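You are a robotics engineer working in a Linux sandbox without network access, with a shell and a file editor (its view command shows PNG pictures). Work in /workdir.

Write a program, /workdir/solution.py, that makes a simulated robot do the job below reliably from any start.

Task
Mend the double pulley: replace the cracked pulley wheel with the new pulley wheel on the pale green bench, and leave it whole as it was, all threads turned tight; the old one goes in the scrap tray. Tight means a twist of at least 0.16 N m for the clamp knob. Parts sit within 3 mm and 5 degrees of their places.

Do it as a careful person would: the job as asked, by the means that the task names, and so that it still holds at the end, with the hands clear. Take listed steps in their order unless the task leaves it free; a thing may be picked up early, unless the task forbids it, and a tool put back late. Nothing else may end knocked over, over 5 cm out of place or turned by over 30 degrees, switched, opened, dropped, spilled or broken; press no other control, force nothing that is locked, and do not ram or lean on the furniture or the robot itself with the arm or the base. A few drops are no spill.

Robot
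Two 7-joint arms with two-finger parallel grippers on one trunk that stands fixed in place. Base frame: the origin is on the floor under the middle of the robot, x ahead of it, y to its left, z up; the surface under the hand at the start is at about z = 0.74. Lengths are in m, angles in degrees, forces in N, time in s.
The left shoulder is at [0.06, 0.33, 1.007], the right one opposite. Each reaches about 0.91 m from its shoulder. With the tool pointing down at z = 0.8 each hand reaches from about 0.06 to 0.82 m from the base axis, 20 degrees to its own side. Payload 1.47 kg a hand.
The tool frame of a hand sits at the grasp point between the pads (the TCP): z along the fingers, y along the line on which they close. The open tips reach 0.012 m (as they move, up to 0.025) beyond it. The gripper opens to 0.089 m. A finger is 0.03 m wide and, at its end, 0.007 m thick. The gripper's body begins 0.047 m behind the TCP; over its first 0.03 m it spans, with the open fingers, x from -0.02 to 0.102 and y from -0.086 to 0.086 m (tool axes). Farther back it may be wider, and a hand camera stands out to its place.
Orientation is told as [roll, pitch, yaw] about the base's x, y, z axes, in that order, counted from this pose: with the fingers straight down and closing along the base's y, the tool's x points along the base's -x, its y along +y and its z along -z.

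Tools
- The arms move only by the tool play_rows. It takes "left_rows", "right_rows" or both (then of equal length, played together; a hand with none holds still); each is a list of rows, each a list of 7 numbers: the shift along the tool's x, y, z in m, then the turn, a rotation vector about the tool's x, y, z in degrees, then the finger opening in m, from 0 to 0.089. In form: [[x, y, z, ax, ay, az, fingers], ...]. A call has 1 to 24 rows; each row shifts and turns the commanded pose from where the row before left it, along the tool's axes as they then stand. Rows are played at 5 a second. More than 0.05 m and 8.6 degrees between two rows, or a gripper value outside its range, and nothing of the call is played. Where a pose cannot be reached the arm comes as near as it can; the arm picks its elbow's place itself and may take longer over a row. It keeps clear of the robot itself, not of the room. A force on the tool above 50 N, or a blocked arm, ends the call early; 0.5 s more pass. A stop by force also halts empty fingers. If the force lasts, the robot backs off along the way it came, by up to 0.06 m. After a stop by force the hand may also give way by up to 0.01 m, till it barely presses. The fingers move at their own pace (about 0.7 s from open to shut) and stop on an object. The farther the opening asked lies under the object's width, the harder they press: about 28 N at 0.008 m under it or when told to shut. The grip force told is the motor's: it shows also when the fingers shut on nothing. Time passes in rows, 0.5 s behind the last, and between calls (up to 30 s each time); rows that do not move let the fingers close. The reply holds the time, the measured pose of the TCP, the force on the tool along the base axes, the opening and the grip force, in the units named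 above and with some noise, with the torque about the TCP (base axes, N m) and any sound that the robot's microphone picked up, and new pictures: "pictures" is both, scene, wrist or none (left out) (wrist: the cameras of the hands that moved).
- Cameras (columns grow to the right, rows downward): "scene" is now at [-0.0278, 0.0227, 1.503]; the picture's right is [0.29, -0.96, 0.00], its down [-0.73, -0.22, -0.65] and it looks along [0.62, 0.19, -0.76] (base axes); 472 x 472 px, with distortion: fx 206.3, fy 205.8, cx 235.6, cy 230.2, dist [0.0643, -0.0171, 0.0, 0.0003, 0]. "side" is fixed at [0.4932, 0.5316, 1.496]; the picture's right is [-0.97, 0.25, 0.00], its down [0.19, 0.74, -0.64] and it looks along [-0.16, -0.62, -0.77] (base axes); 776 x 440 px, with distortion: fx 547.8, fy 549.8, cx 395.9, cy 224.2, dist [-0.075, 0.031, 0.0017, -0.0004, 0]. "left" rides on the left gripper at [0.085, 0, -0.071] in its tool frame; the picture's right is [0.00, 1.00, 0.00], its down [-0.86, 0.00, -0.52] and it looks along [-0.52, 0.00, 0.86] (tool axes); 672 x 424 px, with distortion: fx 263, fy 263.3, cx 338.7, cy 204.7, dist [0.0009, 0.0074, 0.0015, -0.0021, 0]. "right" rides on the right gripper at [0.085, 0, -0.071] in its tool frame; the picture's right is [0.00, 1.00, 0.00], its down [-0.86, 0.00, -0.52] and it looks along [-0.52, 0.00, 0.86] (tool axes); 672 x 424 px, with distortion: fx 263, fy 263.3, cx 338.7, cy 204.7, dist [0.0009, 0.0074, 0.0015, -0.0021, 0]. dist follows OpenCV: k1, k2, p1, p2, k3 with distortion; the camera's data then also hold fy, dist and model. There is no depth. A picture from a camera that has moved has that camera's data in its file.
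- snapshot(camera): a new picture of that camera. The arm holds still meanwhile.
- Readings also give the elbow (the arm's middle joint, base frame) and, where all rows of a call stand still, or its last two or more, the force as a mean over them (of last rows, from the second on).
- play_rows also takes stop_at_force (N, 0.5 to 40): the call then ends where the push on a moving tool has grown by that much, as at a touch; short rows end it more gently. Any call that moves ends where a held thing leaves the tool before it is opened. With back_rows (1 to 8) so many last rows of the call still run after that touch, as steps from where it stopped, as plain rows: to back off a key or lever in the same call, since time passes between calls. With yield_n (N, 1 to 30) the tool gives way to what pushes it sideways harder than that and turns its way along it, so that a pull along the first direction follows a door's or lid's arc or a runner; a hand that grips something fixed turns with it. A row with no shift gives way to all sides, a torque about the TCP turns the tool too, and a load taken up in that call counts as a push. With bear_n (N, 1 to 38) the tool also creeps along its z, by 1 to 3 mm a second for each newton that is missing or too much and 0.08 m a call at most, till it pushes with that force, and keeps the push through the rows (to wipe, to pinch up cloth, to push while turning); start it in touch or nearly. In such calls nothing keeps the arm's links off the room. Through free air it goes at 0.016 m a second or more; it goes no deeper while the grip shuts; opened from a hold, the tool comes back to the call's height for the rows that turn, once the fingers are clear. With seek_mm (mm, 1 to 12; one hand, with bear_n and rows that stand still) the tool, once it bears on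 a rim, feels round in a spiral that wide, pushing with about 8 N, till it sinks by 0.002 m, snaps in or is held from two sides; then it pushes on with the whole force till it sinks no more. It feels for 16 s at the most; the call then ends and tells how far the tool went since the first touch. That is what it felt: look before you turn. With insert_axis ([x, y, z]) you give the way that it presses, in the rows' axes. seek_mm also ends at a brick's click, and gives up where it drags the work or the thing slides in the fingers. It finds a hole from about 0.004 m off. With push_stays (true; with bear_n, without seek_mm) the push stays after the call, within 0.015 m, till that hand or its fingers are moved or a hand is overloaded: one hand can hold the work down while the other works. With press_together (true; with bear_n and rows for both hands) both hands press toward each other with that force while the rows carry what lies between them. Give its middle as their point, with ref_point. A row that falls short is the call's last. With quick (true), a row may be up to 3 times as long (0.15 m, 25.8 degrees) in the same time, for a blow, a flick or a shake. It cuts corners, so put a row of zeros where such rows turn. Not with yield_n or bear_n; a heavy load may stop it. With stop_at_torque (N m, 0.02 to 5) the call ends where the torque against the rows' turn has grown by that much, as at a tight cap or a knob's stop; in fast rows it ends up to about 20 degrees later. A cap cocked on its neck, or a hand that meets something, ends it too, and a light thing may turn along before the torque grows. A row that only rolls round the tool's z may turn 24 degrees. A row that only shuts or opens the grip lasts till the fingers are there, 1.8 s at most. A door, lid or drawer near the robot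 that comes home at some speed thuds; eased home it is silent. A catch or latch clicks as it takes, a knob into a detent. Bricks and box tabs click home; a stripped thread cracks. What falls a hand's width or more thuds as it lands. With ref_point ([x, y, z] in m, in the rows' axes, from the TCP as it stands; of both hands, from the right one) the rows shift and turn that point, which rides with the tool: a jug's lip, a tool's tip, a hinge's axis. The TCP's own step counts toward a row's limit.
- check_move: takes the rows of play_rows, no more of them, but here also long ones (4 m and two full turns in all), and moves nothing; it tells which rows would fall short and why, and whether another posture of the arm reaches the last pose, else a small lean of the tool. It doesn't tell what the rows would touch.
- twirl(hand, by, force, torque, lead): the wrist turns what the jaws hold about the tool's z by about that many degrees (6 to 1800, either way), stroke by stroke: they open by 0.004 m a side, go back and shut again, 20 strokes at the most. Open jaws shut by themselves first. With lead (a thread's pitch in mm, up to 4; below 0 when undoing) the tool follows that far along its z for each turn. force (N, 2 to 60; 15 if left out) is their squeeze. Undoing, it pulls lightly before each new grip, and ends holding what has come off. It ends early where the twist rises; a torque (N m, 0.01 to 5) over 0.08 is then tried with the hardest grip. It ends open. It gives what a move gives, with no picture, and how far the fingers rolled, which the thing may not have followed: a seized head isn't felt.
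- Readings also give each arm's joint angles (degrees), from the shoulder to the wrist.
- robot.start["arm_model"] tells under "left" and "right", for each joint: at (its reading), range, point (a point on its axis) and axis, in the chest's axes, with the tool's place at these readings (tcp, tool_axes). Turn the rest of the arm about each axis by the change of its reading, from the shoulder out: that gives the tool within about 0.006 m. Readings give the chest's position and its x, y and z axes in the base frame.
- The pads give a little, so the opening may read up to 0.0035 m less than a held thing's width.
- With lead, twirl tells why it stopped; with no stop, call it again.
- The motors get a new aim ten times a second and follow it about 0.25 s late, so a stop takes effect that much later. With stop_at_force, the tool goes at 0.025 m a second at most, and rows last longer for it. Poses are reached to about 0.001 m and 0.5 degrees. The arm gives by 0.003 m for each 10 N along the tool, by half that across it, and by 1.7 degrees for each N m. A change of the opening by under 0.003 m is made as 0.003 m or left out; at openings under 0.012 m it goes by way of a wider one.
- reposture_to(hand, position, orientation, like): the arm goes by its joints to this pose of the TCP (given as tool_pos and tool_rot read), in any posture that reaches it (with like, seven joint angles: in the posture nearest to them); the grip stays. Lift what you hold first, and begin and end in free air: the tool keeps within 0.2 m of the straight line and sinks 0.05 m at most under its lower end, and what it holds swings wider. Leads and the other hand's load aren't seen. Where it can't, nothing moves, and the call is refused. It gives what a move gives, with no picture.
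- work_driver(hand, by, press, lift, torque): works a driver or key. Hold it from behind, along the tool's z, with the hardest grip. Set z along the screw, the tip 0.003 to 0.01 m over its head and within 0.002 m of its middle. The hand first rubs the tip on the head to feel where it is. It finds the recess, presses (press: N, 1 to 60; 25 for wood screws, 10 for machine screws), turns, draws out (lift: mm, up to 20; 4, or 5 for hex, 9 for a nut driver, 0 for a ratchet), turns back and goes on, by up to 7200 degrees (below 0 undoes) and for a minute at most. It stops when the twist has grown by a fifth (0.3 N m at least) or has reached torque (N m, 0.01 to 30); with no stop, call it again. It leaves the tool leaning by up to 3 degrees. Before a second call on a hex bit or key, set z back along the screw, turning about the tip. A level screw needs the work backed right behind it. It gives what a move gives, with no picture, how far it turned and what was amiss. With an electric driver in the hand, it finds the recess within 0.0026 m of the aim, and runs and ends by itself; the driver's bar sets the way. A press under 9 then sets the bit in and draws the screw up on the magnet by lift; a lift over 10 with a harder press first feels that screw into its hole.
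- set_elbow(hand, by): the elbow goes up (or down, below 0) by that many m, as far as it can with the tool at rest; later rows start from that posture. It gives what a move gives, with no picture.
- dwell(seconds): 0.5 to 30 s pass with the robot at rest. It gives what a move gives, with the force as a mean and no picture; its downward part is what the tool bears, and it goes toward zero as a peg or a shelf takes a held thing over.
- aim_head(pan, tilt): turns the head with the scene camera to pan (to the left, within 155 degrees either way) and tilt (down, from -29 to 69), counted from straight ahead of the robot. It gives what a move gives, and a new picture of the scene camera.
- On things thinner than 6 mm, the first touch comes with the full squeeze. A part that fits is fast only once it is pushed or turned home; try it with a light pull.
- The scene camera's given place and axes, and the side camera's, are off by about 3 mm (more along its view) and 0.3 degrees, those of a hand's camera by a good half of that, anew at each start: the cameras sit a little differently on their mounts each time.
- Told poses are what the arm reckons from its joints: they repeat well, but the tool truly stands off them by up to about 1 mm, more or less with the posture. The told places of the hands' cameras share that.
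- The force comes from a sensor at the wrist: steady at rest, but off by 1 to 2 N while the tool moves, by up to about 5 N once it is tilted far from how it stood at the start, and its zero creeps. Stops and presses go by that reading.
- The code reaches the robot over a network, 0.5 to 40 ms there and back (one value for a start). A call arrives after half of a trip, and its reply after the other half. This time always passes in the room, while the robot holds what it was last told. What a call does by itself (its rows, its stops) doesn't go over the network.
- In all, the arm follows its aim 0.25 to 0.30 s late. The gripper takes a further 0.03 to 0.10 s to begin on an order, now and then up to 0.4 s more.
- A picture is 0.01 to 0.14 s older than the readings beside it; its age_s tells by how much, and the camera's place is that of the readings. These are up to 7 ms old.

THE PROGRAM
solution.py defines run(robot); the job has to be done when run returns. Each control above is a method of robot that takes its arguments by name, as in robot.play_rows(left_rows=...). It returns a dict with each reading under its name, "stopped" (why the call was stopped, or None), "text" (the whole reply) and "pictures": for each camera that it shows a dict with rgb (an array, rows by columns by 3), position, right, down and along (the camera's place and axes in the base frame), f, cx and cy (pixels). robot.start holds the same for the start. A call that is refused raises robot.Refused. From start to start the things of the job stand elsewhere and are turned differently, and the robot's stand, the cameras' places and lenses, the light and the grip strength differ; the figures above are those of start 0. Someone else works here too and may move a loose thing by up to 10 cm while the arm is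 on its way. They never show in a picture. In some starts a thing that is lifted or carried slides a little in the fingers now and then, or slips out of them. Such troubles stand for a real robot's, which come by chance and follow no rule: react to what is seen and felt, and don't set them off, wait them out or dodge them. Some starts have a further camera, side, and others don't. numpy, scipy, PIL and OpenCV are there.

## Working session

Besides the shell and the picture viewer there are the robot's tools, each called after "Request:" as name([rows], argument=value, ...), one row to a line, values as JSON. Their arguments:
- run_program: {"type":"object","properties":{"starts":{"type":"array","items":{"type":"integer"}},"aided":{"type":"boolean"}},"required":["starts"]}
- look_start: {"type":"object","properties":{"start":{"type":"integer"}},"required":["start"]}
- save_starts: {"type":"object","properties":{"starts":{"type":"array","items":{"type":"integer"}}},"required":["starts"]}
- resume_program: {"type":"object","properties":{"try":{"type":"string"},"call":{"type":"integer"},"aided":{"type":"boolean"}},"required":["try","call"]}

Start 0 reads:
t: 0.0
left_tool_pos: [0.3613, 0.1513, 1.1028]
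left_tool_rot: [0.0, 0.0, 0.1]
left_force: [0.2, 0.0, 0.0]
left_ft_torque: [0.0, 0.03, 0.0]
left_grip_width: 0.0888
left_grasp_force: 0.2
left_joint angles: [62.6, -27.2, -23.8, 117.9, -10.7, 87.3, -138.3]
left_elbow: [0.037, 0.4209, 1.2898]
right_tool_pos: [0.4398, -0.1427, 1.0233]
right_tool_rot: [0.1, 0.1, 0.1]
right_force: [0.0, 0.1, 0.0]
right_ft_torque: [-0.01, 0.0, 0.0]
right_grip_width: 0.0888
right_grasp_force: 0.0
right_joint angles: [84.7, -18.2, -51.7, 118.5, -14.6, 73.5, -141.4]
right_elbow: [0.0961, -0.394, 1.2962]
chest position: [0.0, 0.0, 1.0068]
chest axes: [[1.0, 0.0004, 0.0], [-0.0004, 1.0, 0.0], [0.0, 0.0, 1.0]]
head pan, tilt: [17.1, 49.4]
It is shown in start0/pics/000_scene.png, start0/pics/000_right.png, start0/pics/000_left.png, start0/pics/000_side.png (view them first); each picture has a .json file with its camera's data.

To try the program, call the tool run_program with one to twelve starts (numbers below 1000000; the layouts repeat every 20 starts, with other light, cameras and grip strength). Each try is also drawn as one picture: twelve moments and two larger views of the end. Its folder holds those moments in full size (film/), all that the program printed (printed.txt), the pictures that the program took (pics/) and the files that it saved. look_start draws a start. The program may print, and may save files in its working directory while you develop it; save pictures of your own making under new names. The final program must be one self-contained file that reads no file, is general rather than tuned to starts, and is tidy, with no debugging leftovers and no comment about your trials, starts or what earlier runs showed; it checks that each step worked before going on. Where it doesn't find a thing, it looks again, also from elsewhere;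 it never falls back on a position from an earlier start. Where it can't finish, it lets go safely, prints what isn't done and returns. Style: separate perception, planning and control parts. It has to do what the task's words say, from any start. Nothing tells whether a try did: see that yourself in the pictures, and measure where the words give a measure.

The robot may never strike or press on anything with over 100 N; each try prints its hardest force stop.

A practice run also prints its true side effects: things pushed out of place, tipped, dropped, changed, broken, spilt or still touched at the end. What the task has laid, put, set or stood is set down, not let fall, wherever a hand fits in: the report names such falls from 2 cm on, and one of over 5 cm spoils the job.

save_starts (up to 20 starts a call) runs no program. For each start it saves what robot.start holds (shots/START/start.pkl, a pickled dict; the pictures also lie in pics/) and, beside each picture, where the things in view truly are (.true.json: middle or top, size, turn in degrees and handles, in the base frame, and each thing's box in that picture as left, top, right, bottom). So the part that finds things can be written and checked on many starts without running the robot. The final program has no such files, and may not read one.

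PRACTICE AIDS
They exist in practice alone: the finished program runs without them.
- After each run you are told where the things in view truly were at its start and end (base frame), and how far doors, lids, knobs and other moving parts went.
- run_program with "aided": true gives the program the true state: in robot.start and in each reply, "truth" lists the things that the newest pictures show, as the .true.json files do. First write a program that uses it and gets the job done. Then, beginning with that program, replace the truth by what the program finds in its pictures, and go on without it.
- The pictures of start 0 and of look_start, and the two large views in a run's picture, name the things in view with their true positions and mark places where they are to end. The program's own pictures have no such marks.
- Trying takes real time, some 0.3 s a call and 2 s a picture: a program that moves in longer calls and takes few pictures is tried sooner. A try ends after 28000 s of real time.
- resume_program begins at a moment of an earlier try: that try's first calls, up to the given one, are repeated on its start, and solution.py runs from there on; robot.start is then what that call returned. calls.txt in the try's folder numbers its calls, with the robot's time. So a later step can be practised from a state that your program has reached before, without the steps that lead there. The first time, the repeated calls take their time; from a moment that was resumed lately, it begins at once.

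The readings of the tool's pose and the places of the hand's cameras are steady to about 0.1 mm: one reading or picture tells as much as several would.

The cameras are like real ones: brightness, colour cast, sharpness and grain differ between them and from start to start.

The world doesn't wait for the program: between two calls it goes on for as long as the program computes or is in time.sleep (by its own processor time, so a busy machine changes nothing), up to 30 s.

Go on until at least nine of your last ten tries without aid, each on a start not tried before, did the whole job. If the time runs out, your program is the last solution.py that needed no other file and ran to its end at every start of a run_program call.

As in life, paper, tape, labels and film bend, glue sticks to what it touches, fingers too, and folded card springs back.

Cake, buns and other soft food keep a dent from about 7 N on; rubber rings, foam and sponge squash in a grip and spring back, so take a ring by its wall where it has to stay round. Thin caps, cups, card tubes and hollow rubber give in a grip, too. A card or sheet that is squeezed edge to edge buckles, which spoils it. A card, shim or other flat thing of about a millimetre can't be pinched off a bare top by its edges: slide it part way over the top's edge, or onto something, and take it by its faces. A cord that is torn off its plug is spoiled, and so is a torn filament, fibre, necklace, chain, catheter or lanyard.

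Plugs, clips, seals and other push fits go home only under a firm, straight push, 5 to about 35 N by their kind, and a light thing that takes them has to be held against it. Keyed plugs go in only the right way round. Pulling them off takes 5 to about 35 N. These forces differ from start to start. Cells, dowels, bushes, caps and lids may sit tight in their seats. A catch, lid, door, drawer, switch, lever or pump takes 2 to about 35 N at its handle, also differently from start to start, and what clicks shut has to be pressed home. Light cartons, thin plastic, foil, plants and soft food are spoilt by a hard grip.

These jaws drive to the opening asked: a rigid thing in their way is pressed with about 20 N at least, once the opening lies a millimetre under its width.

```bash
cd /workdir; ls -laR . | head -50; cat start0/pics/*.json; nproc; free -g; python -V; pip list 2>/dev/null
```

```text
.:
total 16
drwxr-xr-x  4 agent agent 4096 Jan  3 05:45 .
drwxr-xr-x 22 root  root  4096 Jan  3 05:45 ..
drwxr-xr-x  2 agent agent 4096 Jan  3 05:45 pics
drwxr-xr-x  3 agent agent 4096 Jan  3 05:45 start0

./pics:
total 8
drwxr-xr-x 2 agent agent 4096 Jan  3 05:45 .
drwxr-xr-x 4 agent agent 4096 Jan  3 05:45 ..

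./start0:
total 12
drwxr-xr-x 3 agent agent 4096 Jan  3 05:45 .
drwxr-xr-x 4 agent agent 4096 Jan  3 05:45 ..
drwxr-xr-x 2 agent agent 4096 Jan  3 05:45 pics

./start0/pics:
total 1544
drwxr-xr-x 2 agent agent   4096 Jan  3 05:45 .
drwxr-xr-x 3 agent agent   4096 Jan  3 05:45 ..
-rw-r--r-- 1 agent agent    272 Jan  1  1970 000_left.json
-rw-r--r-- 1 agent agent 374679 Jan  1  1970 000_left.png
-rw-r--r-- 1 agent agent    271 Jan  1  1970 000_right.json
-rw-r--r-- 1 agent agent 452154 Jan  1  1970 000_right.png
-rw-r--r-- 1 agent agent    273 Jan  1  1970 000_scene.json
-rw-r--r-- 1 agent agent 275184 Jan  1  1970 000_scene.png
-rw-r--r-- 1 agent agent    272 Jan  1  1970 000_side.json
-rw-r--r-- 1 agent agent 443700 Jan  1  1970 000_side.png
{"position": [0.2752, 0.151, 1.1729], "right": [-0.0007, 1.0, 0.0003], "down": [0.8562, 0.0004, 0.5166], "along": [0.5166, 0.0006, -0.8562], "f": 263.0, "cx": 338.7, "cy": 204.7, "fy": 263.3, "dist": [0.0009, 0.0074, 0.0015, -0.0021, 0], "model": "radial", "age_s": 0.024}{"position": [0.3555, -0.1427, 1.0942], "right": [-0.0007, 1.0, 0.002], "down": [0.8566, -0.0004, 0.516], "along": [0.516, 0.002, -0.8566], "f": 263.0, "cx": 338.7, "cy": 204.7, "fy": 263.3, "dist": [0.0009, 0.0074, 0.0015, -0.0021, 0], "model": "radial", "age_s": 0.051}{"position": [-0.0278, 0.0227, 1.503], "right": [0.2941, -0.9558, 0.0], "down": [-0.7252, -0.2232, -0.6513], "along": [0.6225, 0.1916, -0.7588], "f": 206.3, "cx": 235.6, "cy": 230.2, "fy": 205.8, "dist": [0.0643, -0.0171, 0.0, 0.0003, 0], "model": "radial", "age_s": 0.045}{"position": [0.4932, 0.5316, 1.496], "right": [-0.9673, 0.2535, 0.0], "down": [0.1944, 0.7417, -0.642], "along": [-0.1628, -0.621, -0.7667], "f": 547.8, "cx": 395.9, "cy": 224.2, "fy": 549.8, "dist": [-0.075, 0.031, 0.0017, -0.0004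, 0], "model": "radial", "age_s": 0.068}2
               total        used        free      shared  buff/cache   available
Mem:               3           0           3           0           0           3
Swap:              0           0           0
Python 3.13.15
```

View /workdir/start0/pics/000_scene.png

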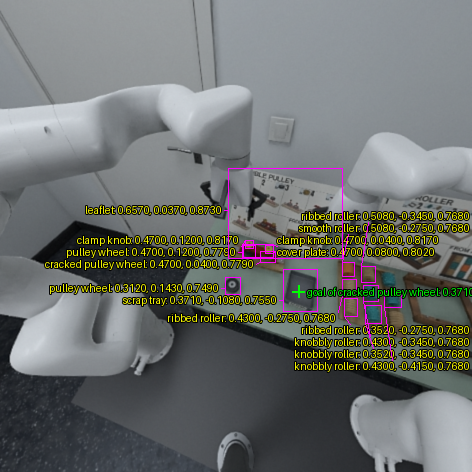

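View /workdir/start0/pics/000_right.png

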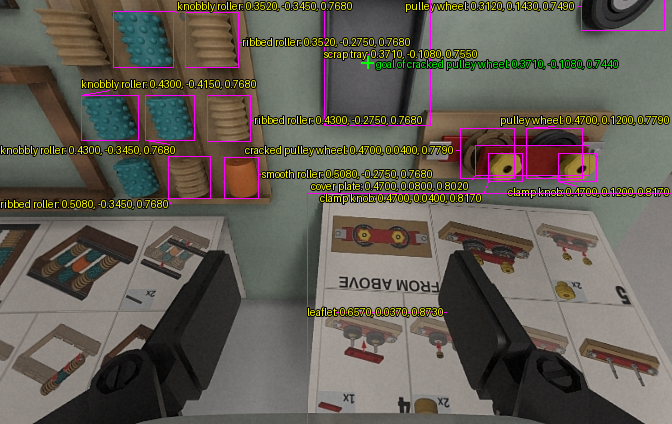

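View /workdir/start0/pics/000_left.png

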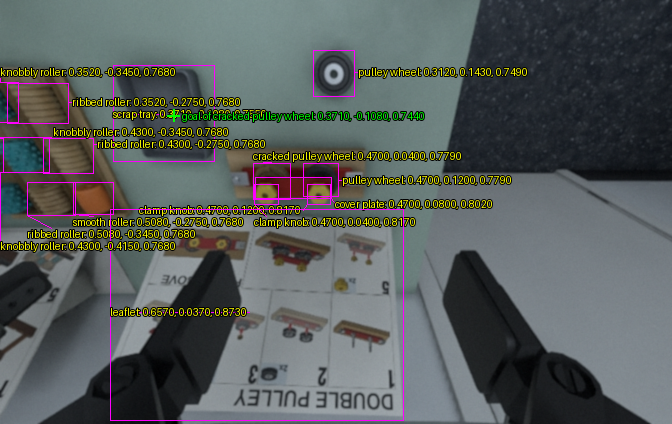

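View /workdir/start0/pics/000_side.png

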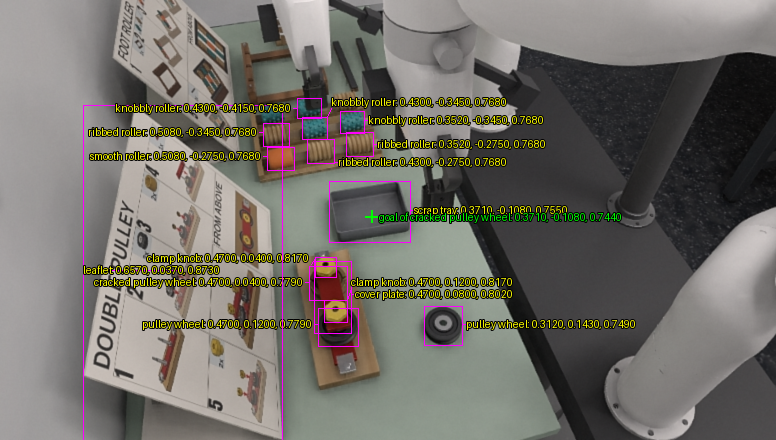

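Request:
save_starts(starts=[0,1,2,3,4,5,6,7,8,9,10,11,12,13,14,15,16,17,18,19])

```text
shots/0: start.pkl, pics/000_scene.true.json, pics/000_right.true.json, pics/000_left.true.json, pics/000_side.true.json
shots/1: start.pkl, pics/000_scene.true.json, pics/000_right.true.json, pics/000_left.true.json, pics/000_side.true.json
shots/2: start.pkl, pics/000_scene.true.json, pics/000_right.true.json, pics/000_left.true.json, pics/000_side.true.json
shots/3: start.pkl, pics/000_scene.true.json, pics/000_right.true.json, pics/000_left.true.json, pics/000_side.true.json
shots/4: start.pkl, pics/000_scene.true.json, pics/000_right.true.json, pics/000_left.true.json, pics/000_side.true.json
shots/5: start.pkl, pics/000_scene.true.json, pics/000_right.true.json, pics/000_left.true.json, pics/000_side.true.json
shots/6: start.pkl, pics/000_scene.true.json, pics/000_right.true.json, pics/000_left.true.json, pics/000_side.true.json
shots/7: start.pkl, pics/000_scene.true.json, pics/000_right.true.json, pics/000_left.true.json, pics/000_side.true.json
shots/8: start.pkl, pics/000_scene.true.json, pics/000_right.true.json, pics/000_left.true.json, pics/000_side.true.json
shots/9: start.pkl, pics/000_scene.true.json, pics/000_right.true.json, pics/000_left.true.json, pics/000_side.true.json
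shots/10: start.pkl, pics/000_scene.true.json, pics/000_right.true.json, pics/000_left.true.json, pics/000_side.true.json
shots/11: start.pkl, pics/000_scene.true.json, pics/000_right.true.json, pics/000_left.true.json, pics/000_side.true.json
shots/12: start.pkl, pics/000_scene.true.json, pics/000_right.true.json, pics/000_left.true.json, pics/000_side.true.json
shots/13: start.pkl, pics/000_scene.true.json, pics/000_right.true.json, pics/000_left.true.json, pics/000_side.true.json
shots/14: start.pkl, pics/000_scene.true.json, pics/000_right.true.json, pics/000_left.true.json, pics/000_side.true.json
shots/15: start.pkl, pics/000_scene.true.json, pics/000_right.true.json, pics/000_left.true.json, pics/000_side.true.json
shots/16: start.pkl, pics/000_scene.true.json, pics/000_right.true.json, pics/000_left.true.json, pics/000_side.true.json
shots/17: start.pkl, pics/000_scene.true.json, pics/000_right.true.json, pics/000_left.true.json, pics/000_side.true.json
shots/18: start.pkl, pics/000_scene.true.json, pics/000_right.true.json, pics/000_left.true.json, pics/000_side.true.json
shots/19: start.pkl, pics/000_scene.true.json, pics/000_right.true.json, pics/000_left.true.json, pics/000_side.true.json
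```

```bash
cd /workdir; ls -la shots/0 shots/0/pics; cat shots/0/pics/000_side.true.json; python -c "
import pickle
d=pickle.load(open('shots/0/start.pkl','rb'))
for k,v in d.items():
    if k=='pictures':
        for c,p in v.items(): print(c,{a:(b if a!='rgb' else (b.shape,b.dtype)) for a,b in p.items()})
    else: print(k,repr(v))
import cv2,scipy,numpy,PIL
print(cv2.__version__,scipy.__version__,numpy.__version__,PIL.__version__)
"; python -c "import torch"; python -c "import sklearn"; python -c "import matplotlib"; which gcc g++
```

```text
shots/0:
total 3340
drwxr-xr-x  3 agent agent    4096 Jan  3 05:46 .
drwxr-xr-x 22 agent agent    4096 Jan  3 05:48 ..
drwxr-xr-x  2 agent agent    4096 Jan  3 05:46 pics
-rw-r--r--  1 agent agent 3407753 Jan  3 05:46 start.pkl

shots/0/pics:
total 1496
drwxr-xr-x 2 agent agent   4096 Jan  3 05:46 .
drwxr-xr-x 3 agent agent   4096 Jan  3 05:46 ..
-rw-r--r-- 1 agent agent    272 Jan  1  1970 000_left.json
-rw-r--r-- 1 agent agent 353095 Jan  1  1970 000_left.png
-rw-r--r-- 1 agent agent   2701 Jan  1  1970 000_left.true.json
-rw-r--r-- 1 agent agent    271 Jan  1  1970 000_right.json
-rw-r--r-- 1 agent agent 439127 Jan  1  1970 000_right.png
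-rw-r--r-- 1 agent agent   2710 Jan  1  1970 000_right.true.json
-rw-r--r-- 1 agent agent    273 Jan  1  1970 000_scene.json
-rw-r--r-- 1 agent agent 260528 Jan  1  1970 000_scene.png
-rw-r--r-- 1 agent agent   2719 Jan  1  1970 000_scene.true.json
-rw-r--r-- 1 agent agent    272 Jan  1  1970 000_side.json
-rw-r--r-- 1 agent agent 429371 Jan  1  1970 000_side.png
-rw-r--r-- 1 agent agent   2717 Jan  1  1970 000_side.true.json
{"time_s": 0.0, "things": [{"name": "cover plate", "centre": [0.47, 0.08, 0.802], "size": [0.116, 0.034, 0.008], "yaw": -90.0, "tilt": 0, "foot_top_z": [0.798, 0.806], "box": [314, 261, 351, 333]}, {"name": "pulley wheel", "centre": [0.47, 0.12, 0.779], "size": [0.058, 0.058, 0.018], "yaw": -90.0, "tilt": 0, "foot_top_z": [0.77, 0.788], "box": [318, 308, 358, 346]}, {"name": "pulley wheel", "centre": [0.312, 0.143, 0.749], "size": [0.058, 0.058, 0.018], "yaw": -2.0, "tilt": 0, "foot_top_z": [0.74, 0.758], "box": [424, 306, 462, 345]}, {"name": "clamp knob", "centre": [0.47, 0.12, 0.817], "size": [0.032, 0.028, 0.021], "yaw": -90.0, "tilt": 0, "foot_top_z": [0.806, 0.827], "box": [324, 300, 347, 322]}, {"name": "clamp knob", "centre": [0.47, 0.04, 0.817], "size": [0.032, 0.028, 0.021], "yaw": -90.0, "tilt": 0, "foot_top_z": [0.806, 0.827], "box": [315, 257, 336, 277]}, {"name": "cracked pulley wheel", "centre": [0.47, 0.04, 0.779], "size": [0.058, 0.058, 0.018], "yaw": -90.0, "tilt": 0, "foot_top_z": [0.77, 0.788], "box": [309, 266, 347, 300]}, {"name": "scrap tray", "top": [0.371, -0.108, 0.744], "size": [0.094, 0.124], "yaw": -93.0}, {"name": "scrap tray", "centre": [0.371, -0.108, 0.755], "size": [0.1, 0.13, 0.03], "yaw": -93.0, "tilt": 0, "foot_top_z": [0.74, 0.77], "box": [329, 181, 410, 242]}, {"name": "ribbed roller", "centre": [0.43, -0.275,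 0.768], "size": [0.04, 0.038, 0.046], "yaw": -90.0, "tilt": 90, "foot_top_z": [0.749, 0.787], "box": [307, 139, 334, 163]}, {"name": "smooth roller", "centre": [0.508, -0.275, 0.768], "size": [0.04, 0.038, 0.046], "yaw": -90.0, "tilt": 90, "foot_top_z": [0.749, 0.787], "box": [267, 147, 294, 170]}, {"name": "ribbed roller", "centre": [0.352, -0.275, 0.768], "size": [0.04, 0.038, 0.046], "yaw": -90.0, "tilt": 90, "foot_top_z": [0.749, 0.787], "box": [346, 132, 373, 156]}, {"name": "knobbly roller", "centre": [0.43, -0.345, 0.768], "size": [0.04, 0.038, 0.046], "yaw": -90.0, "tilt": 90, "foot_top_z": [0.749, 0.787], "box": [302, 117, 327, 139]}, {"name": "ribbed roller", "centre": [0.508, -0.345, 0.768], "size": [0.04, 0.038, 0.046], "yaw": -90.0, "tilt": 90, "foot_top_z": [0.749, 0.787], "box": [263, 123, 289, 146]}, {"name": "knobbly roller", "centre": [0.352, -0.345, 0.768], "size": [0.04, 0.038, 0.046], "yaw": -90.0, "tilt": 90, "foot_top_z": [0.749, 0.787], "box": [340, 111, 364, 133]}, {"name": "leaflet", "centre": [0.657, 0.037, 0.873], "size": [0.42, 0.193, 0.265], "yaw": -94.0, "tilt": 0, "foot_top_z": [0.74, 1.005], "box": [83, 105, 282, 457]}, {"name": "knobbly roller", "centre": [0.43, -0.415, 0.768], "size": [0.04, 0.038, 0.046], "yaw": -90.0, "tilt": 90, "foot_top_z": [0.749, 0.787], "box": [297, 98, 321, 118]}]}stopped None
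text 't: 0.0\nleft_tool_pos: [0.3613, 0.1513, 1.1028]\nleft_tool_rot: [0.0, 0.0, 0.1]\nleft_force: [0.2, 0.0, 0.0]\nleft_ft_torque: [0.0, 0.03, 0.0]\nleft_grip_width: 0.0888\nleft_grasp_force: 0.2\nleft_joint angles: [62.6, -27.2, -23.8, 117.9, -10.7, 87.3, -138.3]\nleft_elbow: [0.037, 0.4209, 1.2898]\nright_tool_pos: [0.4398, -0.1427, 1.0233]\nright_tool_rot: [0.1, 0.1, 0.1]\nright_force: [0.0, 0.1, 0.0]\nright_ft_torque: [-0.01, 0.0, 0.0]\nright_grip_width: 0.0888\nright_grasp_force: 0.0\nright_joint angles: [84.7, -18.2, -51.7, 118.5, -14.6, 73.5, -141.4]\nright_elbow: [0.0961, -0.394, 1.2962]\nchest position: [0.0, 0.0, 1.0068]\nchest axes: [[1.0, 0.0004, 0.0], [-0.0004, 1.0, 0.0], [0.0, 0.0, 1.0]]\nhead pan, tilt: [17.1, 49.4]'
t 0.0
left_tool_pos [0.3613, 0.1513, 1.1028]
left_tool_rot [0.0, 0.0, 0.1]
left_force [0.2, 0.0, 0.0]
left_ft_torque [0.0, 0.03, 0.0]
left_grip_width 0.0888
left_grasp_force 0.2
left_joint angles [62.6, -27.2, -23.8, 117.9, -10.7, 87.3, -138.3]
left_elbow [0.037, 0.4209, 1.2898]
right_tool_pos [0.4398, -0.1427, 1.0233]
right_tool_rot [0.1, 0.1, 0.1]
right_force [0.0, 0.1, 0.0]
right_ft_torque [-0.01, 0.0, 0.0]
right_grip_width 0.0888
right_grasp_force 0.0
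right_joint angles [84.7, -18.2, -51.7, 118.5, -14.6, 73.5, -141.4]
right_elbow [0.0961, -0.394, 1.2962]
chest position [0.0, 0.0, 1.0068]
chest axes [[1.0, 0.0004, 0.0], [-0.0004, 1.0, 0.0], [0.0, 0.0, 1.0]]
head pan, tilt [17.1, 49.4]
scene {'position': array([-0.0278,  0.0227,  1.503 ]), 'right': array([ 0.2941, -0.9558,  0.    ]), 'down': array([-0.7252, -0.2232, -0.6513]), 'along': array([ 0.6225,  0.1916, -0.7588]), 'f': 206.3, 'cx': 235.6, 'cy': 230.2, 'fy': 205.8, 'dist': array([ 0.0643, -0.0171,  0.    ,  0.0003,  0.    ]), 'model': 'radial', 'age_s': 0.045, 'rgb': ((472, 472, 3), dtype('uint8'))}
right {'position': array([ 0.3555, -0.1427,  1.0942]), 'right': array([-7.e-04,  1.e+00,  2.e-03]), 'down': array([ 8.566e-01, -4.000e-04,  5.160e-01]), 'along': array([ 0.516 ,  0.002 , -0.8566]), 'f': 263.0, 'cx': 338.7, 'cy': 204.7, 'fy': 263.3, 'dist': array([ 0.0009,  0.0074,  0.0015, -0.0021,  0.    ]), 'model': 'radial', 'age_s': 0.051, 'rgb': ((424, 672, 3), dtype('uint8'))}
left {'position': array([0.2752, 0.151 , 1.1729]), 'right': array([-7.e-04,  1.e+00,  3.e-04]), 'down': array([8.562e-01, 4.000e-04, 5.166e-01]), 'along': array([ 5.166e-01,  6.000e-04, -8.562e-01]), 'f': 263.0, 'cx': 338.7, 'cy': 204.7, 'fy': 263.3, 'dist': array([ 0.0009,  0.0074,  0.0015, -0.0021,  0.    ]), 'model': 'radial', 'age_s': 0.024, 'rgb': ((424, 672, 3), dtype('uint8'))}
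side {'position': array([0.4932, 0.5316, 1.496 ]), 'right': array([-0.9673,  0.2535,  0.    ]), 'down': array([ 0.1944,  0.7417, -0.642 ]), 'along': array([-0.1628, -0.621 , -0.7667]), 'f': 547.8, 'cx': 395.9, 'cy': 224.2, 'fy': 549.8, 'dist': array([-0.075 ,  0.031 ,  0.0017, -0.0004,  0.    ]), 'model': 'radial', 'age_s': 0.068, 'rgb': ((440, 776, 3), dtype('uint8'))}
arm_model {'left': {'at': [62.64, -27.21, -23.84, 117.9, -10.68, 87.35, -138.28], 'range': [[-175.0, 175.0], [-116.0, 118.0], [-175.0, 175.0], [-3.0, 181.0], [-175.0, 175.0], [-95.0, 178.0], [-175.0, 175.0]], 'point': [[0.06, 0.33, 0.0], [0.06, 0.33, 0.0], [-0.0016, 0.449, 0.2606], [0.0369, 0.4208, 0.2825], [0.3046, 0.2016, 0.3426], [0.3046, 0.2016, 0.3426], [0.3614, 0.1511, 0.2456]], 'axis': [[0.0, 0.0, -1.0], [0.8881, 0.4596, 0.0], [0.2101, -0.406, -0.8894], [0.6471, 0.7397, -0.1848], [-0.746, 0.6643, 0.0466], [0.665, 0.7468, 0.0003], [0.0001, -0.0004, 1.0]], 'slides': [False, False, False, False, False, False, False], 'tcp': [0.3614, 0.1512, 0.0958], 'tool_axes': [[-1.0, -0.0007, 0.0001], [-0.0007, 1.0, 0.0004], [-0.0001, 0.0004, -1.0]]}, 'right': {'at': [84.68, -18.18, -51.68, 118.53, -14.65, 73.5, -141.37], 'range': [[-175.0, 175.0], [-116.0, 118.0], [-175.0, 175.0], [-3.0, 181.0], [-175.0, 175.0], [-95.0, 178.0], [-175.0, 175.0]], 'point': [[0.06, -0.33, 0.0], [0.06, -0.33, 0.0], [0.0515, -0.421, 0.2784], [0.0954, -0.3941, 0.2885], [0.3806, -0.1908, 0.2632], [0.3806, -0.1908, 0.2632], [0.4398, -0.1431, 0.1662]], 'axis': [[0.0, 0.0, 1.0], [-0.9957, 0.0928, 0.0], [-0.029, -0.3107, 0.9501], [-0.5483, 0.7997, 0.2448], [0.7481, 0.5998, -0.2838], [-0.625, 0.7806, 0.0024], [-0.0013, 0.0021, -1.0]], 'slides': [False, False, False, False, False, False, False], 'tcp': [0.4396, -0.1428, 0.0164], 'tool_axes': [[-1.0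, -0.0009, 0.0013], [-0.0009, 1.0, 0.0021], [-0.0013, 0.0021, -1.0]]}}
4.12.0 1.16.1 2.3.5 12.3.0Traceback (most recent call last):
  File "<string>", line 1, in <module>
    import torch
ModuleNotFoundError: No module named 'torch'
Traceback (most recent call last):
  File "<string>", line 1, in <module>
    import sklearn
ModuleNotFoundError: No module named 'sklearn'
Traceback (most recent call last):
  File "<string>", line 1, in <module>
    import matplotlib
ModuleNotFoundError: No module named 'matplotlib'
which: no gcc in (/usr/local/sbin:/usr/local/bin:/usr/sbin:/usr/bin:/sbin:/bin)
which: no g++ in (/usr/local/sbin:/usr/local/bin:/usr/sbin:/usr/bin:/sbin:/bin)
```

```bash
cd /workdir; mkdir -p dev; cat > dev/summ.py <<'E'
import json,glob,pickle,sys
import numpy as np
for s in (map(int,sys.argv[1:]) if len(sys.argv)>1 else range(20)):
    T={}
    for f in glob.glob(f'shots/{s}/pics/*.true.json'):
        for t in json.load(open(f))['things']:
            if 'centre' in t: T[(t['name'],tuple(t['centre']))]=t
    d=pickle.load(open(f'shots/{s}/start.pkl','rb'))
    print('==',s,list(d['pictures']),d['left_tool_pos'],d['right_tool_pos'],d['chest position'],d['head pan, tilt'], [ (p['rgb'].shape[:2],p['f']) for p in d['pictures'].values()])
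    oth=set()
    for k,t in sorted(T.items()):
        if any(w in t['name'] for w in ['pulley','knob ','clamp','cover','scrap','leaflet']):
            print('   ',t['name'],t['centre'],t['size'],t['yaw'],t['tilt'],t['foot_top_z'])
        else: oth.add(t['name'])
    print('    others',oth)
E
python dev/summ.py
```

```text
== 0 ['scene', 'right', 'left', 'side'] [0.3613, 0.1513, 1.1028] [0.4398, -0.1427, 1.0233] [0.0, 0.0, 1.0068] [17.1, 49.4] [((472, 472), 206.3), ((424, 672), 263.0), ((424, 672), 263.0), ((440, 776), 547.8)]
    clamp knob [0.47, 0.04, 0.817] [0.032, 0.028, 0.021] -90.0 0 [0.806, 0.827]
    clamp knob [0.47, 0.12, 0.817] [0.032, 0.028, 0.021] -90.0 0 [0.806, 0.827]
    cover plate [0.47, 0.08, 0.802] [0.116, 0.034, 0.008] -90.0 0 [0.798, 0.806]
    cracked pulley wheel [0.47, 0.04, 0.779] [0.058, 0.058, 0.018] -90.0 0 [0.77, 0.788]
    leaflet [0.657, 0.037, 0.873] [0.42, 0.193, 0.265] -94.0 0 [0.74, 1.005]
    pulley wheel [0.312, 0.143, 0.749] [0.058, 0.058, 0.018] -2.0 0 [0.74, 0.758]
    pulley wheel [0.47, 0.12, 0.779] [0.058, 0.058, 0.018] -90.0 0 [0.77, 0.788]
    scrap tray [0.371, -0.108, 0.755] [0.1, 0.13, 0.03] -93.0 0 [0.74, 0.77]
    others {'ribbed roller', 'knobbly roller', 'smooth roller'}
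== 1 ['scene', 'right', 'left', 'side'] [0.4145, 0.2064, 1.081] [0.4559, -0.0802, 1.0347] [-0.0001, 0.0, 1.0069] [4.6, 51.7] [((472, 472), 180.8), ((424, 672), 263.0), ((424, 672), 263.0), ((440, 776), 491.9)]
    clamp knob [0.57, 0.09, 0.817] [0.032, 0.028, 0.021] -90.0 0 [0.806, 0.827]
    clamp knob [0.57, 0.17, 0.817] [0.032, 0.028, 0.021] -90.0 0 [0.806, 0.827]
    cover plate [0.57, 0.13, 0.802] [0.116, 0.034, 0.008] -90.0 0 [0.798, 0.806]
    cracked pulley wheel [0.57, 0.09, 0.779] [0.058, 0.058, 0.018] -90.0 0 [0.77, 0.788]
    pulley wheel [0.495, 0.296, 0.749] [0.058, 0.058, 0.018] -116.0 0 [0.74, 0.758]
    pulley wheel [0.57, 0.17, 0.779] [0.058, 0.058, 0.018] -90.0 0 [0.77, 0.788]
    scrap tray [0.557, -0.079, 0.755] [0.1, 0.13, 0.03] -106.0 0 [0.74, 0.77]
    others {'ribbed roller', 'knobbly roller', 'smooth roller'}
== 2 ['scene', 'right', 'left', 'side'] [0.4105, 0.2139, 1.0225] [0.4476, -0.1195, 1.0317] [-0.0001, -0.0, 1.007] [13.2, 54.2] [((472, 472), 198.1), ((424, 672), 263.0), ((424, 672), 263.0), ((440, 776), 557.1)]
    clamp knob [0.57, 0.04, 0.817] [0.032, 0.028, 0.021] -90.0 0 [0.806, 0.827]
    clamp knob [0.57, 0.12, 0.817] [0.032, 0.028, 0.021] -90.0 0 [0.806, 0.827]
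    cover plate [0.57, 0.08, 0.802] [0.116, 0.034, 0.008] -90.0 0 [0.798, 0.806]
    cracked pulley wheel [0.57, 0.04, 0.779] [0.058, 0.058, 0.018] -90.0 0 [0.77, 0.788]
    leaflet [0.746, 0.015, 0.873] [0.42, 0.193, 0.265] -86.0 0 [0.74, 1.005]
    pulley wheel [0.57, 0.12, 0.779] [0.058, 0.058, 0.018] -90.0 0 [0.77, 0.788]
    pulley wheel [0.727, 0.301, 0.749] [0.058, 0.058, 0.018] 54.0 0 [0.74, 0.758]
    scrap tray [0.515, -0.141, 0.755] [0.1, 0.13, 0.03] -68.0 0 [0.74, 0.77]
    others {'ribbed roller', 'knobbly roller', 'smooth roller'}
== 3 ['scene', 'right', 'left', 'side'] [0.4212, 0.1925, 1.0859] [0.3749, -0.1129, 1.1036] [0.0001, 0.0001, 1.0071] [-5.5, 67.0] [((472, 472), 186.9), ((424, 672), 263.0), ((424, 672), 263.0), ((440, 776), 493.6)]
    clamp knob [0.52, 0.04, 0.817] [0.032, 0.028, 0.021] -90.0 0 [0.806, 0.827]
    clamp knob [0.52, 0.12, 0.817] [0.032, 0.028, 0.021] -90.0 0 [0.806, 0.827]
    cover plate [0.52, 0.08, 0.802] [0.116, 0.034, 0.008] -90.0 0 [0.798, 0.806]
    cracked pulley wheel [0.52, 0.04, 0.779] [0.058, 0.058, 0.018] -90.0 0 [0.77, 0.788]
    leaflet [0.734, 0.017, 0.873] [0.42, 0.193, 0.265] -89.0 0 [0.74, 1.005]
    pulley wheel [0.457, 0.269, 0.749] [0.058, 0.058, 0.018] -55.0 0 [0.74, 0.758]
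    pulley wheel [0.52, 0.12, 0.779] [0.058, 0.058, 0.018] -90.0 0 [0.77, 0.788]
    scrap tray [0.486, -0.154, 0.755] [0.1, 0.13, 0.03] -86.0 0 [0.74, 0.77]
    others {'ribbed roller', 'smooth roller', 'knobbly roller', 'light switch rocker'}
== 4 ['scene', 'right', 'left', 'side'] [0.3999, 0.2325, 1.0547] [0.4492, -0.1101, 1.0307] [-0.0001, -0.0002, 1.0071] [6.8, 55.3] [((472, 472), 226.0), ((424, 672), 263.0), ((424, 672), 263.0), ((440, 776), 521.6)]
    clamp knob [0.52, 0.09, 0.817] [0.032, 0.028, 0.021] -90.0 0 [0.806, 0.827]
    clamp knob [0.52, 0.17, 0.817] [0.032, 0.028, 0.021] -90.0 0 [0.806, 0.827]
    cover plate [0.52, 0.13, 0.802] [0.116, 0.034, 0.008] -90.0 0 [0.798, 0.806]
    cracked pulley wheel [0.52, 0.09, 0.779] [0.058, 0.058, 0.018] -90.0 0 [0.77, 0.788]
    leaflet [0.688, 0.056, 0.873] [0.42, 0.193, 0.265] -94.0 0 [0.74, 1.005]
    pulley wheel [0.425, 0.281, 0.749] [0.058, 0.058, 0.018] 126.0 0 [0.74, 0.758]
    pulley wheel [0.52, 0.17, 0.779] [0.058, 0.058, 0.018] -90.0 0 [0.77, 0.788]
    scrap tray [0.456, -0.08, 0.755] [0.1, 0.13, 0.03] -99.0 0 [0.74, 0.77]
    others {'ribbed roller', 'knobbly roller', 'smooth roller'}
== 5 ['scene', 'right', 'left', 'side'] [0.3336, 0.206, 1.1179] [0.3768, -0.1044, 1.1184] [0.0001, -0.0001, 1.0071] [5.8, 67.1] [((472, 472), 192.4), ((424, 672), 263.0), ((424, 672), 263.0), ((440, 776), 557.1)]
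    clamp knob [0.47, 0.04, 0.817] [0.032, 0.028, 0.021] -90.0 0 [0.806, 0.827]
    clamp knob [0.47, 0.12, 0.817] [0.032, 0.028, 0.021] -90.0 0 [0.806, 0.827]
    cover plate [0.47, 0.08, 0.802] [0.116, 0.034, 0.008] -90.0 0 [0.798, 0.806]
    cracked pulley wheel [0.47, 0.04, 0.779] [0.058, 0.058, 0.018] -90.0 0 [0.77, 0.788]
    leaflet [0.636, 0.023, 0.873] [0.42, 0.193, 0.265] -92.0 0 [0.74, 1.005]
    pulley wheel [0.366, -0.01, 0.749] [0.058, 0.058, 0.018] 79.0 0 [0.74, 0.758]
    pulley wheel [0.47, 0.12, 0.779] [0.058, 0.058, 0.018] -90.0 0 [0.77, 0.788]
    scrap tray [0.443, -0.13, 0.755] [0.1, 0.13, 0.03] -77.0 0 [0.74, 0.77]
    others {'ribbed roller', 'knobbly roller', 'smooth roller'}
== 6 ['scene', 'right', 'left', 'side'] [0.4592, 0.3654, 1.0352] [0.4561, -0.0768, 1.0257] [0.0001, -0.0001, 1.007] [15.4, 59.2] [((472, 472), 195.5), ((424, 672), 263.0), ((424, 672), 263.0), ((440, 776), 542.4)]
    clamp knob [0.47, 0.09, 0.817] [0.032, 0.028, 0.021] -90.0 0 [0.806, 0.827]
    clamp knob [0.47, 0.17, 0.817] [0.032, 0.028, 0.021] -90.0 0 [0.806, 0.827]
    cover plate [0.47, 0.13, 0.802] [0.116, 0.034, 0.008] -90.0 0 [0.798, 0.806]
    cracked pulley wheel [0.47, 0.09, 0.779] [0.058, 0.058, 0.018] -90.0 0 [0.77, 0.788]
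    leaflet [0.668, 0.042, 0.873] [0.42, 0.193, 0.265] -92.0 0 [0.74, 1.005]
    pulley wheel [0.413, 0.309, 0.749] [0.058, 0.058, 0.018] -126.0 0 [0.74, 0.758]
    pulley wheel [0.47, 0.17, 0.779] [0.058, 0.058, 0.018] -90.0 0 [0.77, 0.788]
    scrap tray [0.388, -0.079, 0.755] [0.1, 0.13, 0.03] -72.0 0 [0.74, 0.77]
    others {'ribbed roller', 'knobbly roller', 'smooth roller'}
== 7 ['scene', 'right', 'left', 'side'] [0.3625, 0.1481, 1.0817] [0.3698, -0.1284, 1.083] [-0.0001, 0.0001, 1.007] [3.3, 56.8] [((472, 472), 195.5), ((424, 672), 263.0), ((424, 672), 263.0), ((440, 776), 557.1)]
    clamp knob [0.52, -0.01, 0.817] [0.032, 0.028, 0.021] -90.0 0 [0.806, 0.827]
    clamp knob [0.52, 0.07, 0.817] [0.032, 0.028, 0.021] -90.0 0 [0.806, 0.827]
    cover plate [0.52, 0.03, 0.802] [0.116, 0.034, 0.008] -90.0 0 [0.798, 0.806]
    cracked pulley wheel [0.52, -0.01, 0.779] [0.058, 0.058, 0.018] -90.0 0 [0.77, 0.788]
    leaflet [0.721, -0.051, 0.873] [0.42, 0.193, 0.265] -95.0 0 [0.74, 1.005]
    pulley wheel [0.404, 0.106, 0.749] [0.058, 0.058, 0.018] -105.0 0 [0.74, 0.758]
    pulley wheel [0.52, 0.07, 0.779] [0.058, 0.058, 0.018] -90.0 0 [0.77, 0.788]
    scrap tray [0.386, -0.096, 0.755] [0.1, 0.13, 0.03] -85.0 0 [0.74, 0.77]
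    others {'ribbed roller', 'knobbly roller', 'smooth roller'}
== 8 ['scene', 'right', 'left', 'side'] [0.3761, 0.2698, 1.0688] [0.4629, -0.0048, 1.0137] [-0.0, -0.0, 1.007] [10.7, 56.6] [((472, 472), 235.1), ((424, 672), 263.0), ((424, 672), 263.0), ((440, 776), 555.9)]
    clamp knob [0.47, 0.14, 0.817] [0.032, 0.028, 0.021] -90.0 0 [0.806, 0.827]
    clamp knob [0.47, 0.22, 0.817] [0.032, 0.028, 0.021] -90.0 0 [0.806, 0.827]
    cover plate [0.47, 0.18, 0.802] [0.116, 0.034, 0.008] -90.0 0 [0.798, 0.806]
    cracked pulley wheel [0.47, 0.14, 0.779] [0.058, 0.058, 0.018] -90.0 0 [0.77, 0.788]
    leaflet [0.657, 0.192, 0.873] [0.42, 0.193, 0.265] -87.0 0 [0.74, 1.005]
    pulley wheel [0.36, 0.235, 0.749] [0.058, 0.058, 0.018] -68.0 0 [0.74, 0.758]
    pulley wheel [0.47, 0.22, 0.779] [0.058, 0.058, 0.018] -90.0 0 [0.77, 0.788]
    scrap tray [0.441, -0.02, 0.755] [0.1, 0.13, 0.03] -103.0 0 [0.74, 0.77]
    others {'ribbed roller', 'knobbly roller', 'smooth roller'}
== 9 ['scene', 'right', 'left', 'side'] [0.3866, 0.2536, 1.0585] [0.4434, -0.1305, 1.0273] [-0.0001, -0.0002, 1.007] [11.0, 57.7] [((472, 472), 240.3), ((424, 672), 263.0), ((424, 672), 263.0), ((440, 776), 537.5)]
    clamp knob [0.57, 0.04, 0.817] [0.032, 0.028, 0.021] -90.0 0 [0.806, 0.827]
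    clamp knob [0.57, 0.12, 0.817] [0.032, 0.028, 0.021] -90.0 0 [0.806, 0.827]
    cover plate [0.57, 0.08, 0.802] [0.116, 0.034, 0.008] -90.0 0 [0.798, 0.806]
    cracked pulley wheel [0.57, 0.04, 0.779] [0.058, 0.058, 0.018] -90.0 0 [0.77, 0.788]
    leaflet [0.734, 0.031, 0.873] [0.42, 0.193, 0.265] -93.0 0 [0.74, 1.005]
    pulley wheel [0.57, 0.12, 0.779] [0.058, 0.058, 0.018] -90.0 0 [0.77, 0.788]
    pulley wheel [0.587, 0.323, 0.749] [0.058, 0.058, 0.018] 83.0 0 [0.74, 0.758]
    scrap tray [0.405, -0.031, 0.755] [0.1, 0.13, 0.03] -102.0 0 [0.74, 0.77]
    others {'ribbed roller', 'knobbly roller', 'smooth roller'}
== 10 ['scene', 'right', 'left', 'side'] [0.3895, 0.2494, 1.0799] [0.443, -0.1342, 1.0582] [0.0001, -0.0001, 1.0071] [22.6, 63.5] [((472, 472), 195.1), ((424, 672), 263.0), ((424, 672), 263.0), ((440, 776), 497.2)]
    clamp knob [0.52, 0.09, 0.817] [0.032, 0.028, 0.021] -90.0 0 [0.806, 0.827]
    clamp knob [0.52, 0.17, 0.817] [0.032, 0.028, 0.021] -90.0 0 [0.806, 0.827]
    cover plate [0.52, 0.13, 0.802] [0.116, 0.034, 0.008] -90.0 0 [0.798, 0.806]
    cracked pulley wheel [0.52, 0.09, 0.779] [0.058, 0.058, 0.018] -90.0 0 [0.77, 0.788]
    pulley wheel [0.52, 0.17, 0.779] [0.058, 0.058, 0.018] -90.0 0 [0.77, 0.788]
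    pulley wheel [0.545, 0.306, 0.749] [0.058, 0.058, 0.018] -99.0 0 [0.74, 0.758]
    scrap tray [0.455, -0.047, 0.755] [0.1, 0.13, 0.03] -120.0 0 [0.74, 0.77]
    others {'ribbed roller', 'knobbly roller', 'smooth roller'}
== 11 ['scene', 'right', 'left', 'side'] [0.4456, 0.1256, 1.0322] [0.3504, -0.1755, 1.0984] [0.0, -0.0001, 1.0069] [-9.5, 56.4] [((472, 472), 193.5), ((424, 672), 263.0), ((424, 672), 263.0), ((440, 776), 557.1)]
    clamp knob [0.52, -0.06, 0.817] [0.032, 0.028, 0.021] -90.0 0 [0.806, 0.827]
    clamp knob [0.52, 0.02, 0.817] [0.032, 0.028, 0.021] -90.0 0 [0.806, 0.827]
    cover plate [0.52, -0.02, 0.802] [0.116, 0.034, 0.008] -90.0 0 [0.798, 0.806]
    cracked pulley wheel [0.52, -0.06, 0.779] [0.058, 0.058, 0.018] -90.0 0 [0.77, 0.788]
    leaflet [0.721, 0.006, 0.873] [0.42, 0.193, 0.265] -88.0 0 [0.74, 1.005]
    pulley wheel [0.359, -0.071, 0.749] [0.058, 0.058, 0.018] -177.0 0 [0.74, 0.758]
    pulley wheel [0.52, 0.02, 0.779] [0.058, 0.058, 0.018] -90.0 0 [0.77, 0.788]
    scrap tray [0.426, -0.248, 0.755] [0.1, 0.13, 0.03] -87.0 0 [0.74, 0.77]
    others {'ribbed roller', 'smooth roller', 'knobbly roller', 'light switch rocker'}
== 12 ['scene', 'right', 'left', 'side'] [0.3726, 0.2749, 1.0835] [0.3835, -0.0784, 1.0781] [0.0, 0.0, 1.0069] [20.2, 57.2] [((472, 472), 181.8), ((424, 672), 263.0), ((424, 672), 263.0), ((440, 776), 550.9)]
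    clamp knob [0.52, 0.14, 0.817] [0.032, 0.028, 0.021] -90.0 0 [0.806, 0.827]
    clamp knob [0.52, 0.22, 0.817] [0.032, 0.028, 0.021] -90.0 0 [0.806, 0.827]
    cover plate [0.52, 0.18, 0.802] [0.116, 0.034, 0.008] -90.0 0 [0.798, 0.806]
    cracked pulley wheel [0.52, 0.14, 0.779] [0.058, 0.058, 0.018] -90.0 0 [0.77, 0.788]
    pulley wheel [0.39, 0.312, 0.749] [0.058, 0.058, 0.018] -70.0 0 [0.74, 0.758]
    pulley wheel [0.52, 0.22, 0.779] [0.058, 0.058, 0.018] -90.0 0 [0.77, 0.788]
    scrap tray [0.399, 0.016, 0.755] [0.1, 0.13, 0.03] -104.0 0 [0.74, 0.77]
    others {'ribbed roller', 'knobbly roller', 'smooth roller'}
== 13 ['scene', 'right', 'left', 'side'] [0.4316, 0.1666, 1.0675] [0.3733, -0.1159, 1.0989] [-0.0001, -0.0002, 1.007] [3.8, 56.7] [((472, 472), 215.3), ((424, 672), 263.0), ((424, 672), 263.0), ((440, 776), 557.1)]
    clamp knob [0.52, -0.01, 0.817] [0.032, 0.028, 0.021] -90.0 0 [0.806, 0.827]
    clamp knob [0.52, 0.07, 0.817] [0.032, 0.028, 0.021] -90.0 0 [0.806, 0.827]
    cover plate [0.52, 0.03, 0.802] [0.116, 0.034, 0.008] -90.0 0 [0.798, 0.806]
    cracked pulley wheel [0.52, -0.01, 0.779] [0.058, 0.058, 0.018] -90.0 0 [0.77, 0.788]
    leaflet [0.725, -0.03, 0.873] [0.42, 0.193, 0.265] -86.0 0 [0.74, 1.005]
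    pulley wheel [0.449, 0.224, 0.749] [0.058, 0.058, 0.018] 82.0 0 [0.74, 0.758]
    pulley wheel [0.52, 0.07, 0.779] [0.058, 0.058, 0.018] -90.0 0 [0.77, 0.788]
    scrap tray [0.391, -0.097, 0.755] [0.1, 0.13, 0.03] -77.0 0 [0.74, 0.77]
    others {'ribbed roller', 'smooth roller', 'knobbly roller', 'light switch rocker'}
== 14 ['scene', 'right', 'left', 'side'] [0.3905, 0.2487, 1.1] [0.4306, -0.1695, 1.0321] [0.0001, -0.0001, 1.0071] [21.2, 65.2] [((472, 472), 197.5), ((424, 672), 263.0), ((424, 672), 263.0), ((440, 776), 557.1)]
    clamp knob [0.47, 0.04, 0.817] [0.032, 0.028, 0.021] -90.0 0 [0.806, 0.827]
    clamp knob [0.47, 0.12, 0.817] [0.032, 0.028, 0.021] -90.0 0 [0.806, 0.827]
    cover plate [0.47, 0.08, 0.802] [0.116, 0.034, 0.008] -90.0 0 [0.798, 0.806]
    cracked pulley wheel [0.47, 0.04, 0.779] [0.058, 0.058, 0.018] -90.0 0 [0.77, 0.788]
    leaflet [0.658, 0.033, 0.873] [0.42, 0.193, 0.265] -93.0 0 [0.74, 1.005]
    pulley wheel [0.361, 0.267, 0.749] [0.058, 0.058, 0.018] 62.0 0 [0.74, 0.758]
    pulley wheel [0.47, 0.12, 0.779] [0.058, 0.058, 0.018] -90.0 0 [0.77, 0.788]
    scrap tray [0.338, -0.115, 0.755] [0.1, 0.13, 0.03] -81.0 0 [0.74, 0.77]
    others {'ribbed roller', 'knobbly roller', 'smooth roller'}
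== 15 ['scene', 'right', 'left', 'side'] [0.3689, 0.28, 1.0928] [0.3891, -0.0441, 1.0745] [-0.0002, 0.0, 1.0068] [8.6, 56.0] [((472, 472), 188.1), ((424, 672), 263.0), ((424, 672), 263.0), ((440, 776), 496.6)]
    clamp knob [0.52, 0.09, 0.817] [0.032, 0.028, 0.021] -90.0 0 [0.806, 0.827]
    clamp knob [0.52, 0.17, 0.817] [0.032, 0.028, 0.021] -90.0 0 [0.806, 0.827]
    cover plate [0.52, 0.13, 0.802] [0.116, 0.034, 0.008] -90.0 0 [0.798, 0.806]
    cracked pulley wheel [0.52, 0.09, 0.779] [0.058, 0.058, 0.018] -90.0 0 [0.77, 0.788]
    leaflet [0.709, 0.146, 0.873] [0.42, 0.193, 0.265] -85.0 0 [0.74, 1.005]
    pulley wheel [0.342, 0.281, 0.749] [0.058, 0.058, 0.018] 86.0 0 [0.74, 0.758]
    pulley wheel [0.52, 0.17, 0.779] [0.058, 0.058, 0.018] -90.0 0 [0.77, 0.788]
    scrap tray [0.393, -0.024, 0.755] [0.1, 0.13, 0.03] -87.0 0 [0.74, 0.77]
    others {'ribbed roller', 'knobbly roller', 'smooth roller'}
== 16 ['scene', 'right', 'left', 'side'] [0.4314, 0.1677, 1.0382] [0.4178, -0.2008, 1.0258] [0.0001, 0.0, 1.0069] [0.9, 52.7] [((472, 472), 188.4), ((424, 672), 263.0), ((424, 672), 263.0), ((440, 776), 501.5)]
    clamp knob [0.57, -0.01, 0.817] [0.032, 0.028, 0.021] -90.0 0 [0.806, 0.827]
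    clamp knob [0.57, 0.07, 0.817] [0.032, 0.028, 0.021] -90.0 0 [0.806, 0.827]
    cover plate [0.57, 0.03, 0.802] [0.116, 0.034, 0.008] -90.0 0 [0.798, 0.806]
    cracked pulley wheel [0.57, -0.01, 0.779] [0.058, 0.058, 0.018] -90.0 0 [0.77, 0.788]
    pulley wheel [0.491, 0.203, 0.749] [0.058, 0.058, 0.018] 174.0 0 [0.74, 0.758]
    pulley wheel [0.57, 0.07, 0.779] [0.058, 0.058, 0.018] -90.0 0 [0.77, 0.788]
    scrap tray [0.52, -0.197, 0.755] [0.1, 0.13, 0.03] -76.0 0 [0.74, 0.77]
    others {'ribbed roller', 'knobbly roller', 'smooth roller'}
== 17 ['scene', 'right', 'left', 'side'] [0.3972, 0.2375, 1.1078] [0.4456, -0.1273, 1.0161] [-0.0, 0.0002, 1.0072] [20.7, 58.0] [((472, 472), 194.0), ((424, 672), 263.0), ((424, 672), 263.0), ((440, 776), 544.4)]
    clamp knob [0.47, 0.04, 0.817] [0.032, 0.028, 0.021] -90.0 0 [0.806, 0.827]
    clamp knob [0.47, 0.12, 0.817] [0.032, 0.028, 0.021] -90.0 0 [0.806, 0.827]
    cover plate [0.47, 0.08, 0.802] [0.116, 0.034, 0.008] -90.0 0 [0.798, 0.806]
    cracked pulley wheel [0.47, 0.04, 0.779] [0.058, 0.058, 0.018] -90.0 0 [0.77, 0.788]
    leaflet [0.673, -0.012, 0.873] [0.42, 0.193, 0.265] -84.0 0 [0.74, 1.005]
    pulley wheel [0.47, 0.12, 0.779] [0.058, 0.058, 0.018] -90.0 0 [0.77, 0.788]
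    pulley wheel [0.481, 0.262, 0.749] [0.058, 0.058, 0.018] 55.0 0 [0.74, 0.758]
    scrap tray [0.346, 0.192, 0.755] [0.1, 0.13, 0.03] 22.0 0 [0.74, 0.77]
    others {'ribbed roller', 'knobbly roller', 'smooth roller'}
== 18 ['scene', 'right', 'left', 'side'] [0.3844, 0.2579, 1.1025] [0.4451, -0.1271, 1.0186] [0.0001, 0.0001, 1.007] [10.8, 62.0] [((472, 472), 193.1), ((424, 672), 263.0), ((424, 672), 263.0), ((440, 776), 557.1)]
    clamp knob [0.47, 0.04, 0.817] [0.032, 0.028, 0.021] -90.0 0 [0.806, 0.827]
    clamp knob [0.47, 0.12, 0.817] [0.032, 0.028, 0.021] -90.0 0 [0.806, 0.827]
    cover plate [0.47, 0.08, 0.802] [0.116, 0.034, 0.008] -90.0 0 [0.798, 0.806]
    cracked pulley wheel [0.47, 0.04, 0.779] [0.058, 0.058, 0.018] -90.0 0 [0.77, 0.788]
    leaflet [0.684, 0.063, 0.873] [0.42, 0.193, 0.265] -90.0 0 [0.74, 1.005]
    pulley wheel [0.47, 0.12, 0.779] [0.058, 0.058, 0.018] -90.0 0 [0.77, 0.788]
    pulley wheel [0.475, 0.262, 0.749] [0.058, 0.058, 0.018] 130.0 0 [0.74, 0.758]
    scrap tray [0.349, -0.113, 0.755] [0.1, 0.13, 0.03] -81.0 0 [0.74, 0.77]
    others {'ribbed roller', 'knobbly roller', 'smooth roller'}
== 19 ['scene', 'right', 'left', 'side'] [0.4194, 0.3305, 1.0369] [0.4604, -0.0492, 1.0188] [0.0002, 0.0001, 1.007] [9.4, 60.1] [((472, 472), 213.2), ((424, 672), 263.0), ((424, 672), 263.0), ((440, 776), 526.1)]
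    clamp knob [0.47, 0.09, 0.817] [0.032, 0.028, 0.021] -90.0 0 [0.806, 0.827]
    clamp knob [0.47, 0.17, 0.817] [0.032, 0.028, 0.021] -90.0 0 [0.806, 0.827]
    cover plate [0.47, 0.13, 0.802] [0.116, 0.034, 0.008] -90.0 0 [0.798, 0.806]
    cracked pulley wheel [0.47, 0.09, 0.779] [0.058, 0.058, 0.018] -90.0 0 [0.77, 0.788]
    leaflet [0.664, 0.027, 0.873] [0.42, 0.193, 0.265] -89.0 0 [0.74, 1.005]
    pulley wheel [0.365, 0.176, 0.749] [0.058, 0.058, 0.018] -121.0 0 [0.74, 0.758]
    pulley wheel [0.47, 0.17, 0.779] [0.058, 0.058, 0.018] -90.0 0 [0.77, 0.788]
    scrap tray [0.317, -0.062, 0.755] [0.1, 0.13, 0.03] -93.0 0 [0.74, 0.77]
    others {'ribbed roller', 'smooth roller', 'knobbly roller', 'light switch rocker'}
```

```bash
cd /workdir; cat > dev/mont.py <<'E'
import cv2,numpy as np,sys
def mont(ims,cols,w,h):
    rows=(len(ims)+cols-1)//cols
    M=np.zeros((rows*h,cols*w,3),np.uint8)
    for i,im in enumerate(ims):
        s=min(w/im.shape[1],h/im.shape[0])
        im=cv2.resize(im,None,fx=s,fy=s,interpolation=cv2.INTER_AREA if s<1 else cv2.INTER_CUBIC)[:h,:w]
        M[(i//cols)*h:(i//cols)*h+im.shape[0],(i%cols)*w:(i%cols)*w+im.shape[1]]=im
    return M
if __name__=='__main__':
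    for k in range(2):
        ims=[cv2.imread(f'shots/{s}/pics/000_side.png') for s in range(10*k,10*k+10)]
        cv2.imwrite(f'dev/side{k}.png',mont(ims,3,660,400))
E
python dev/mont.py
```

```text
(no output)
```

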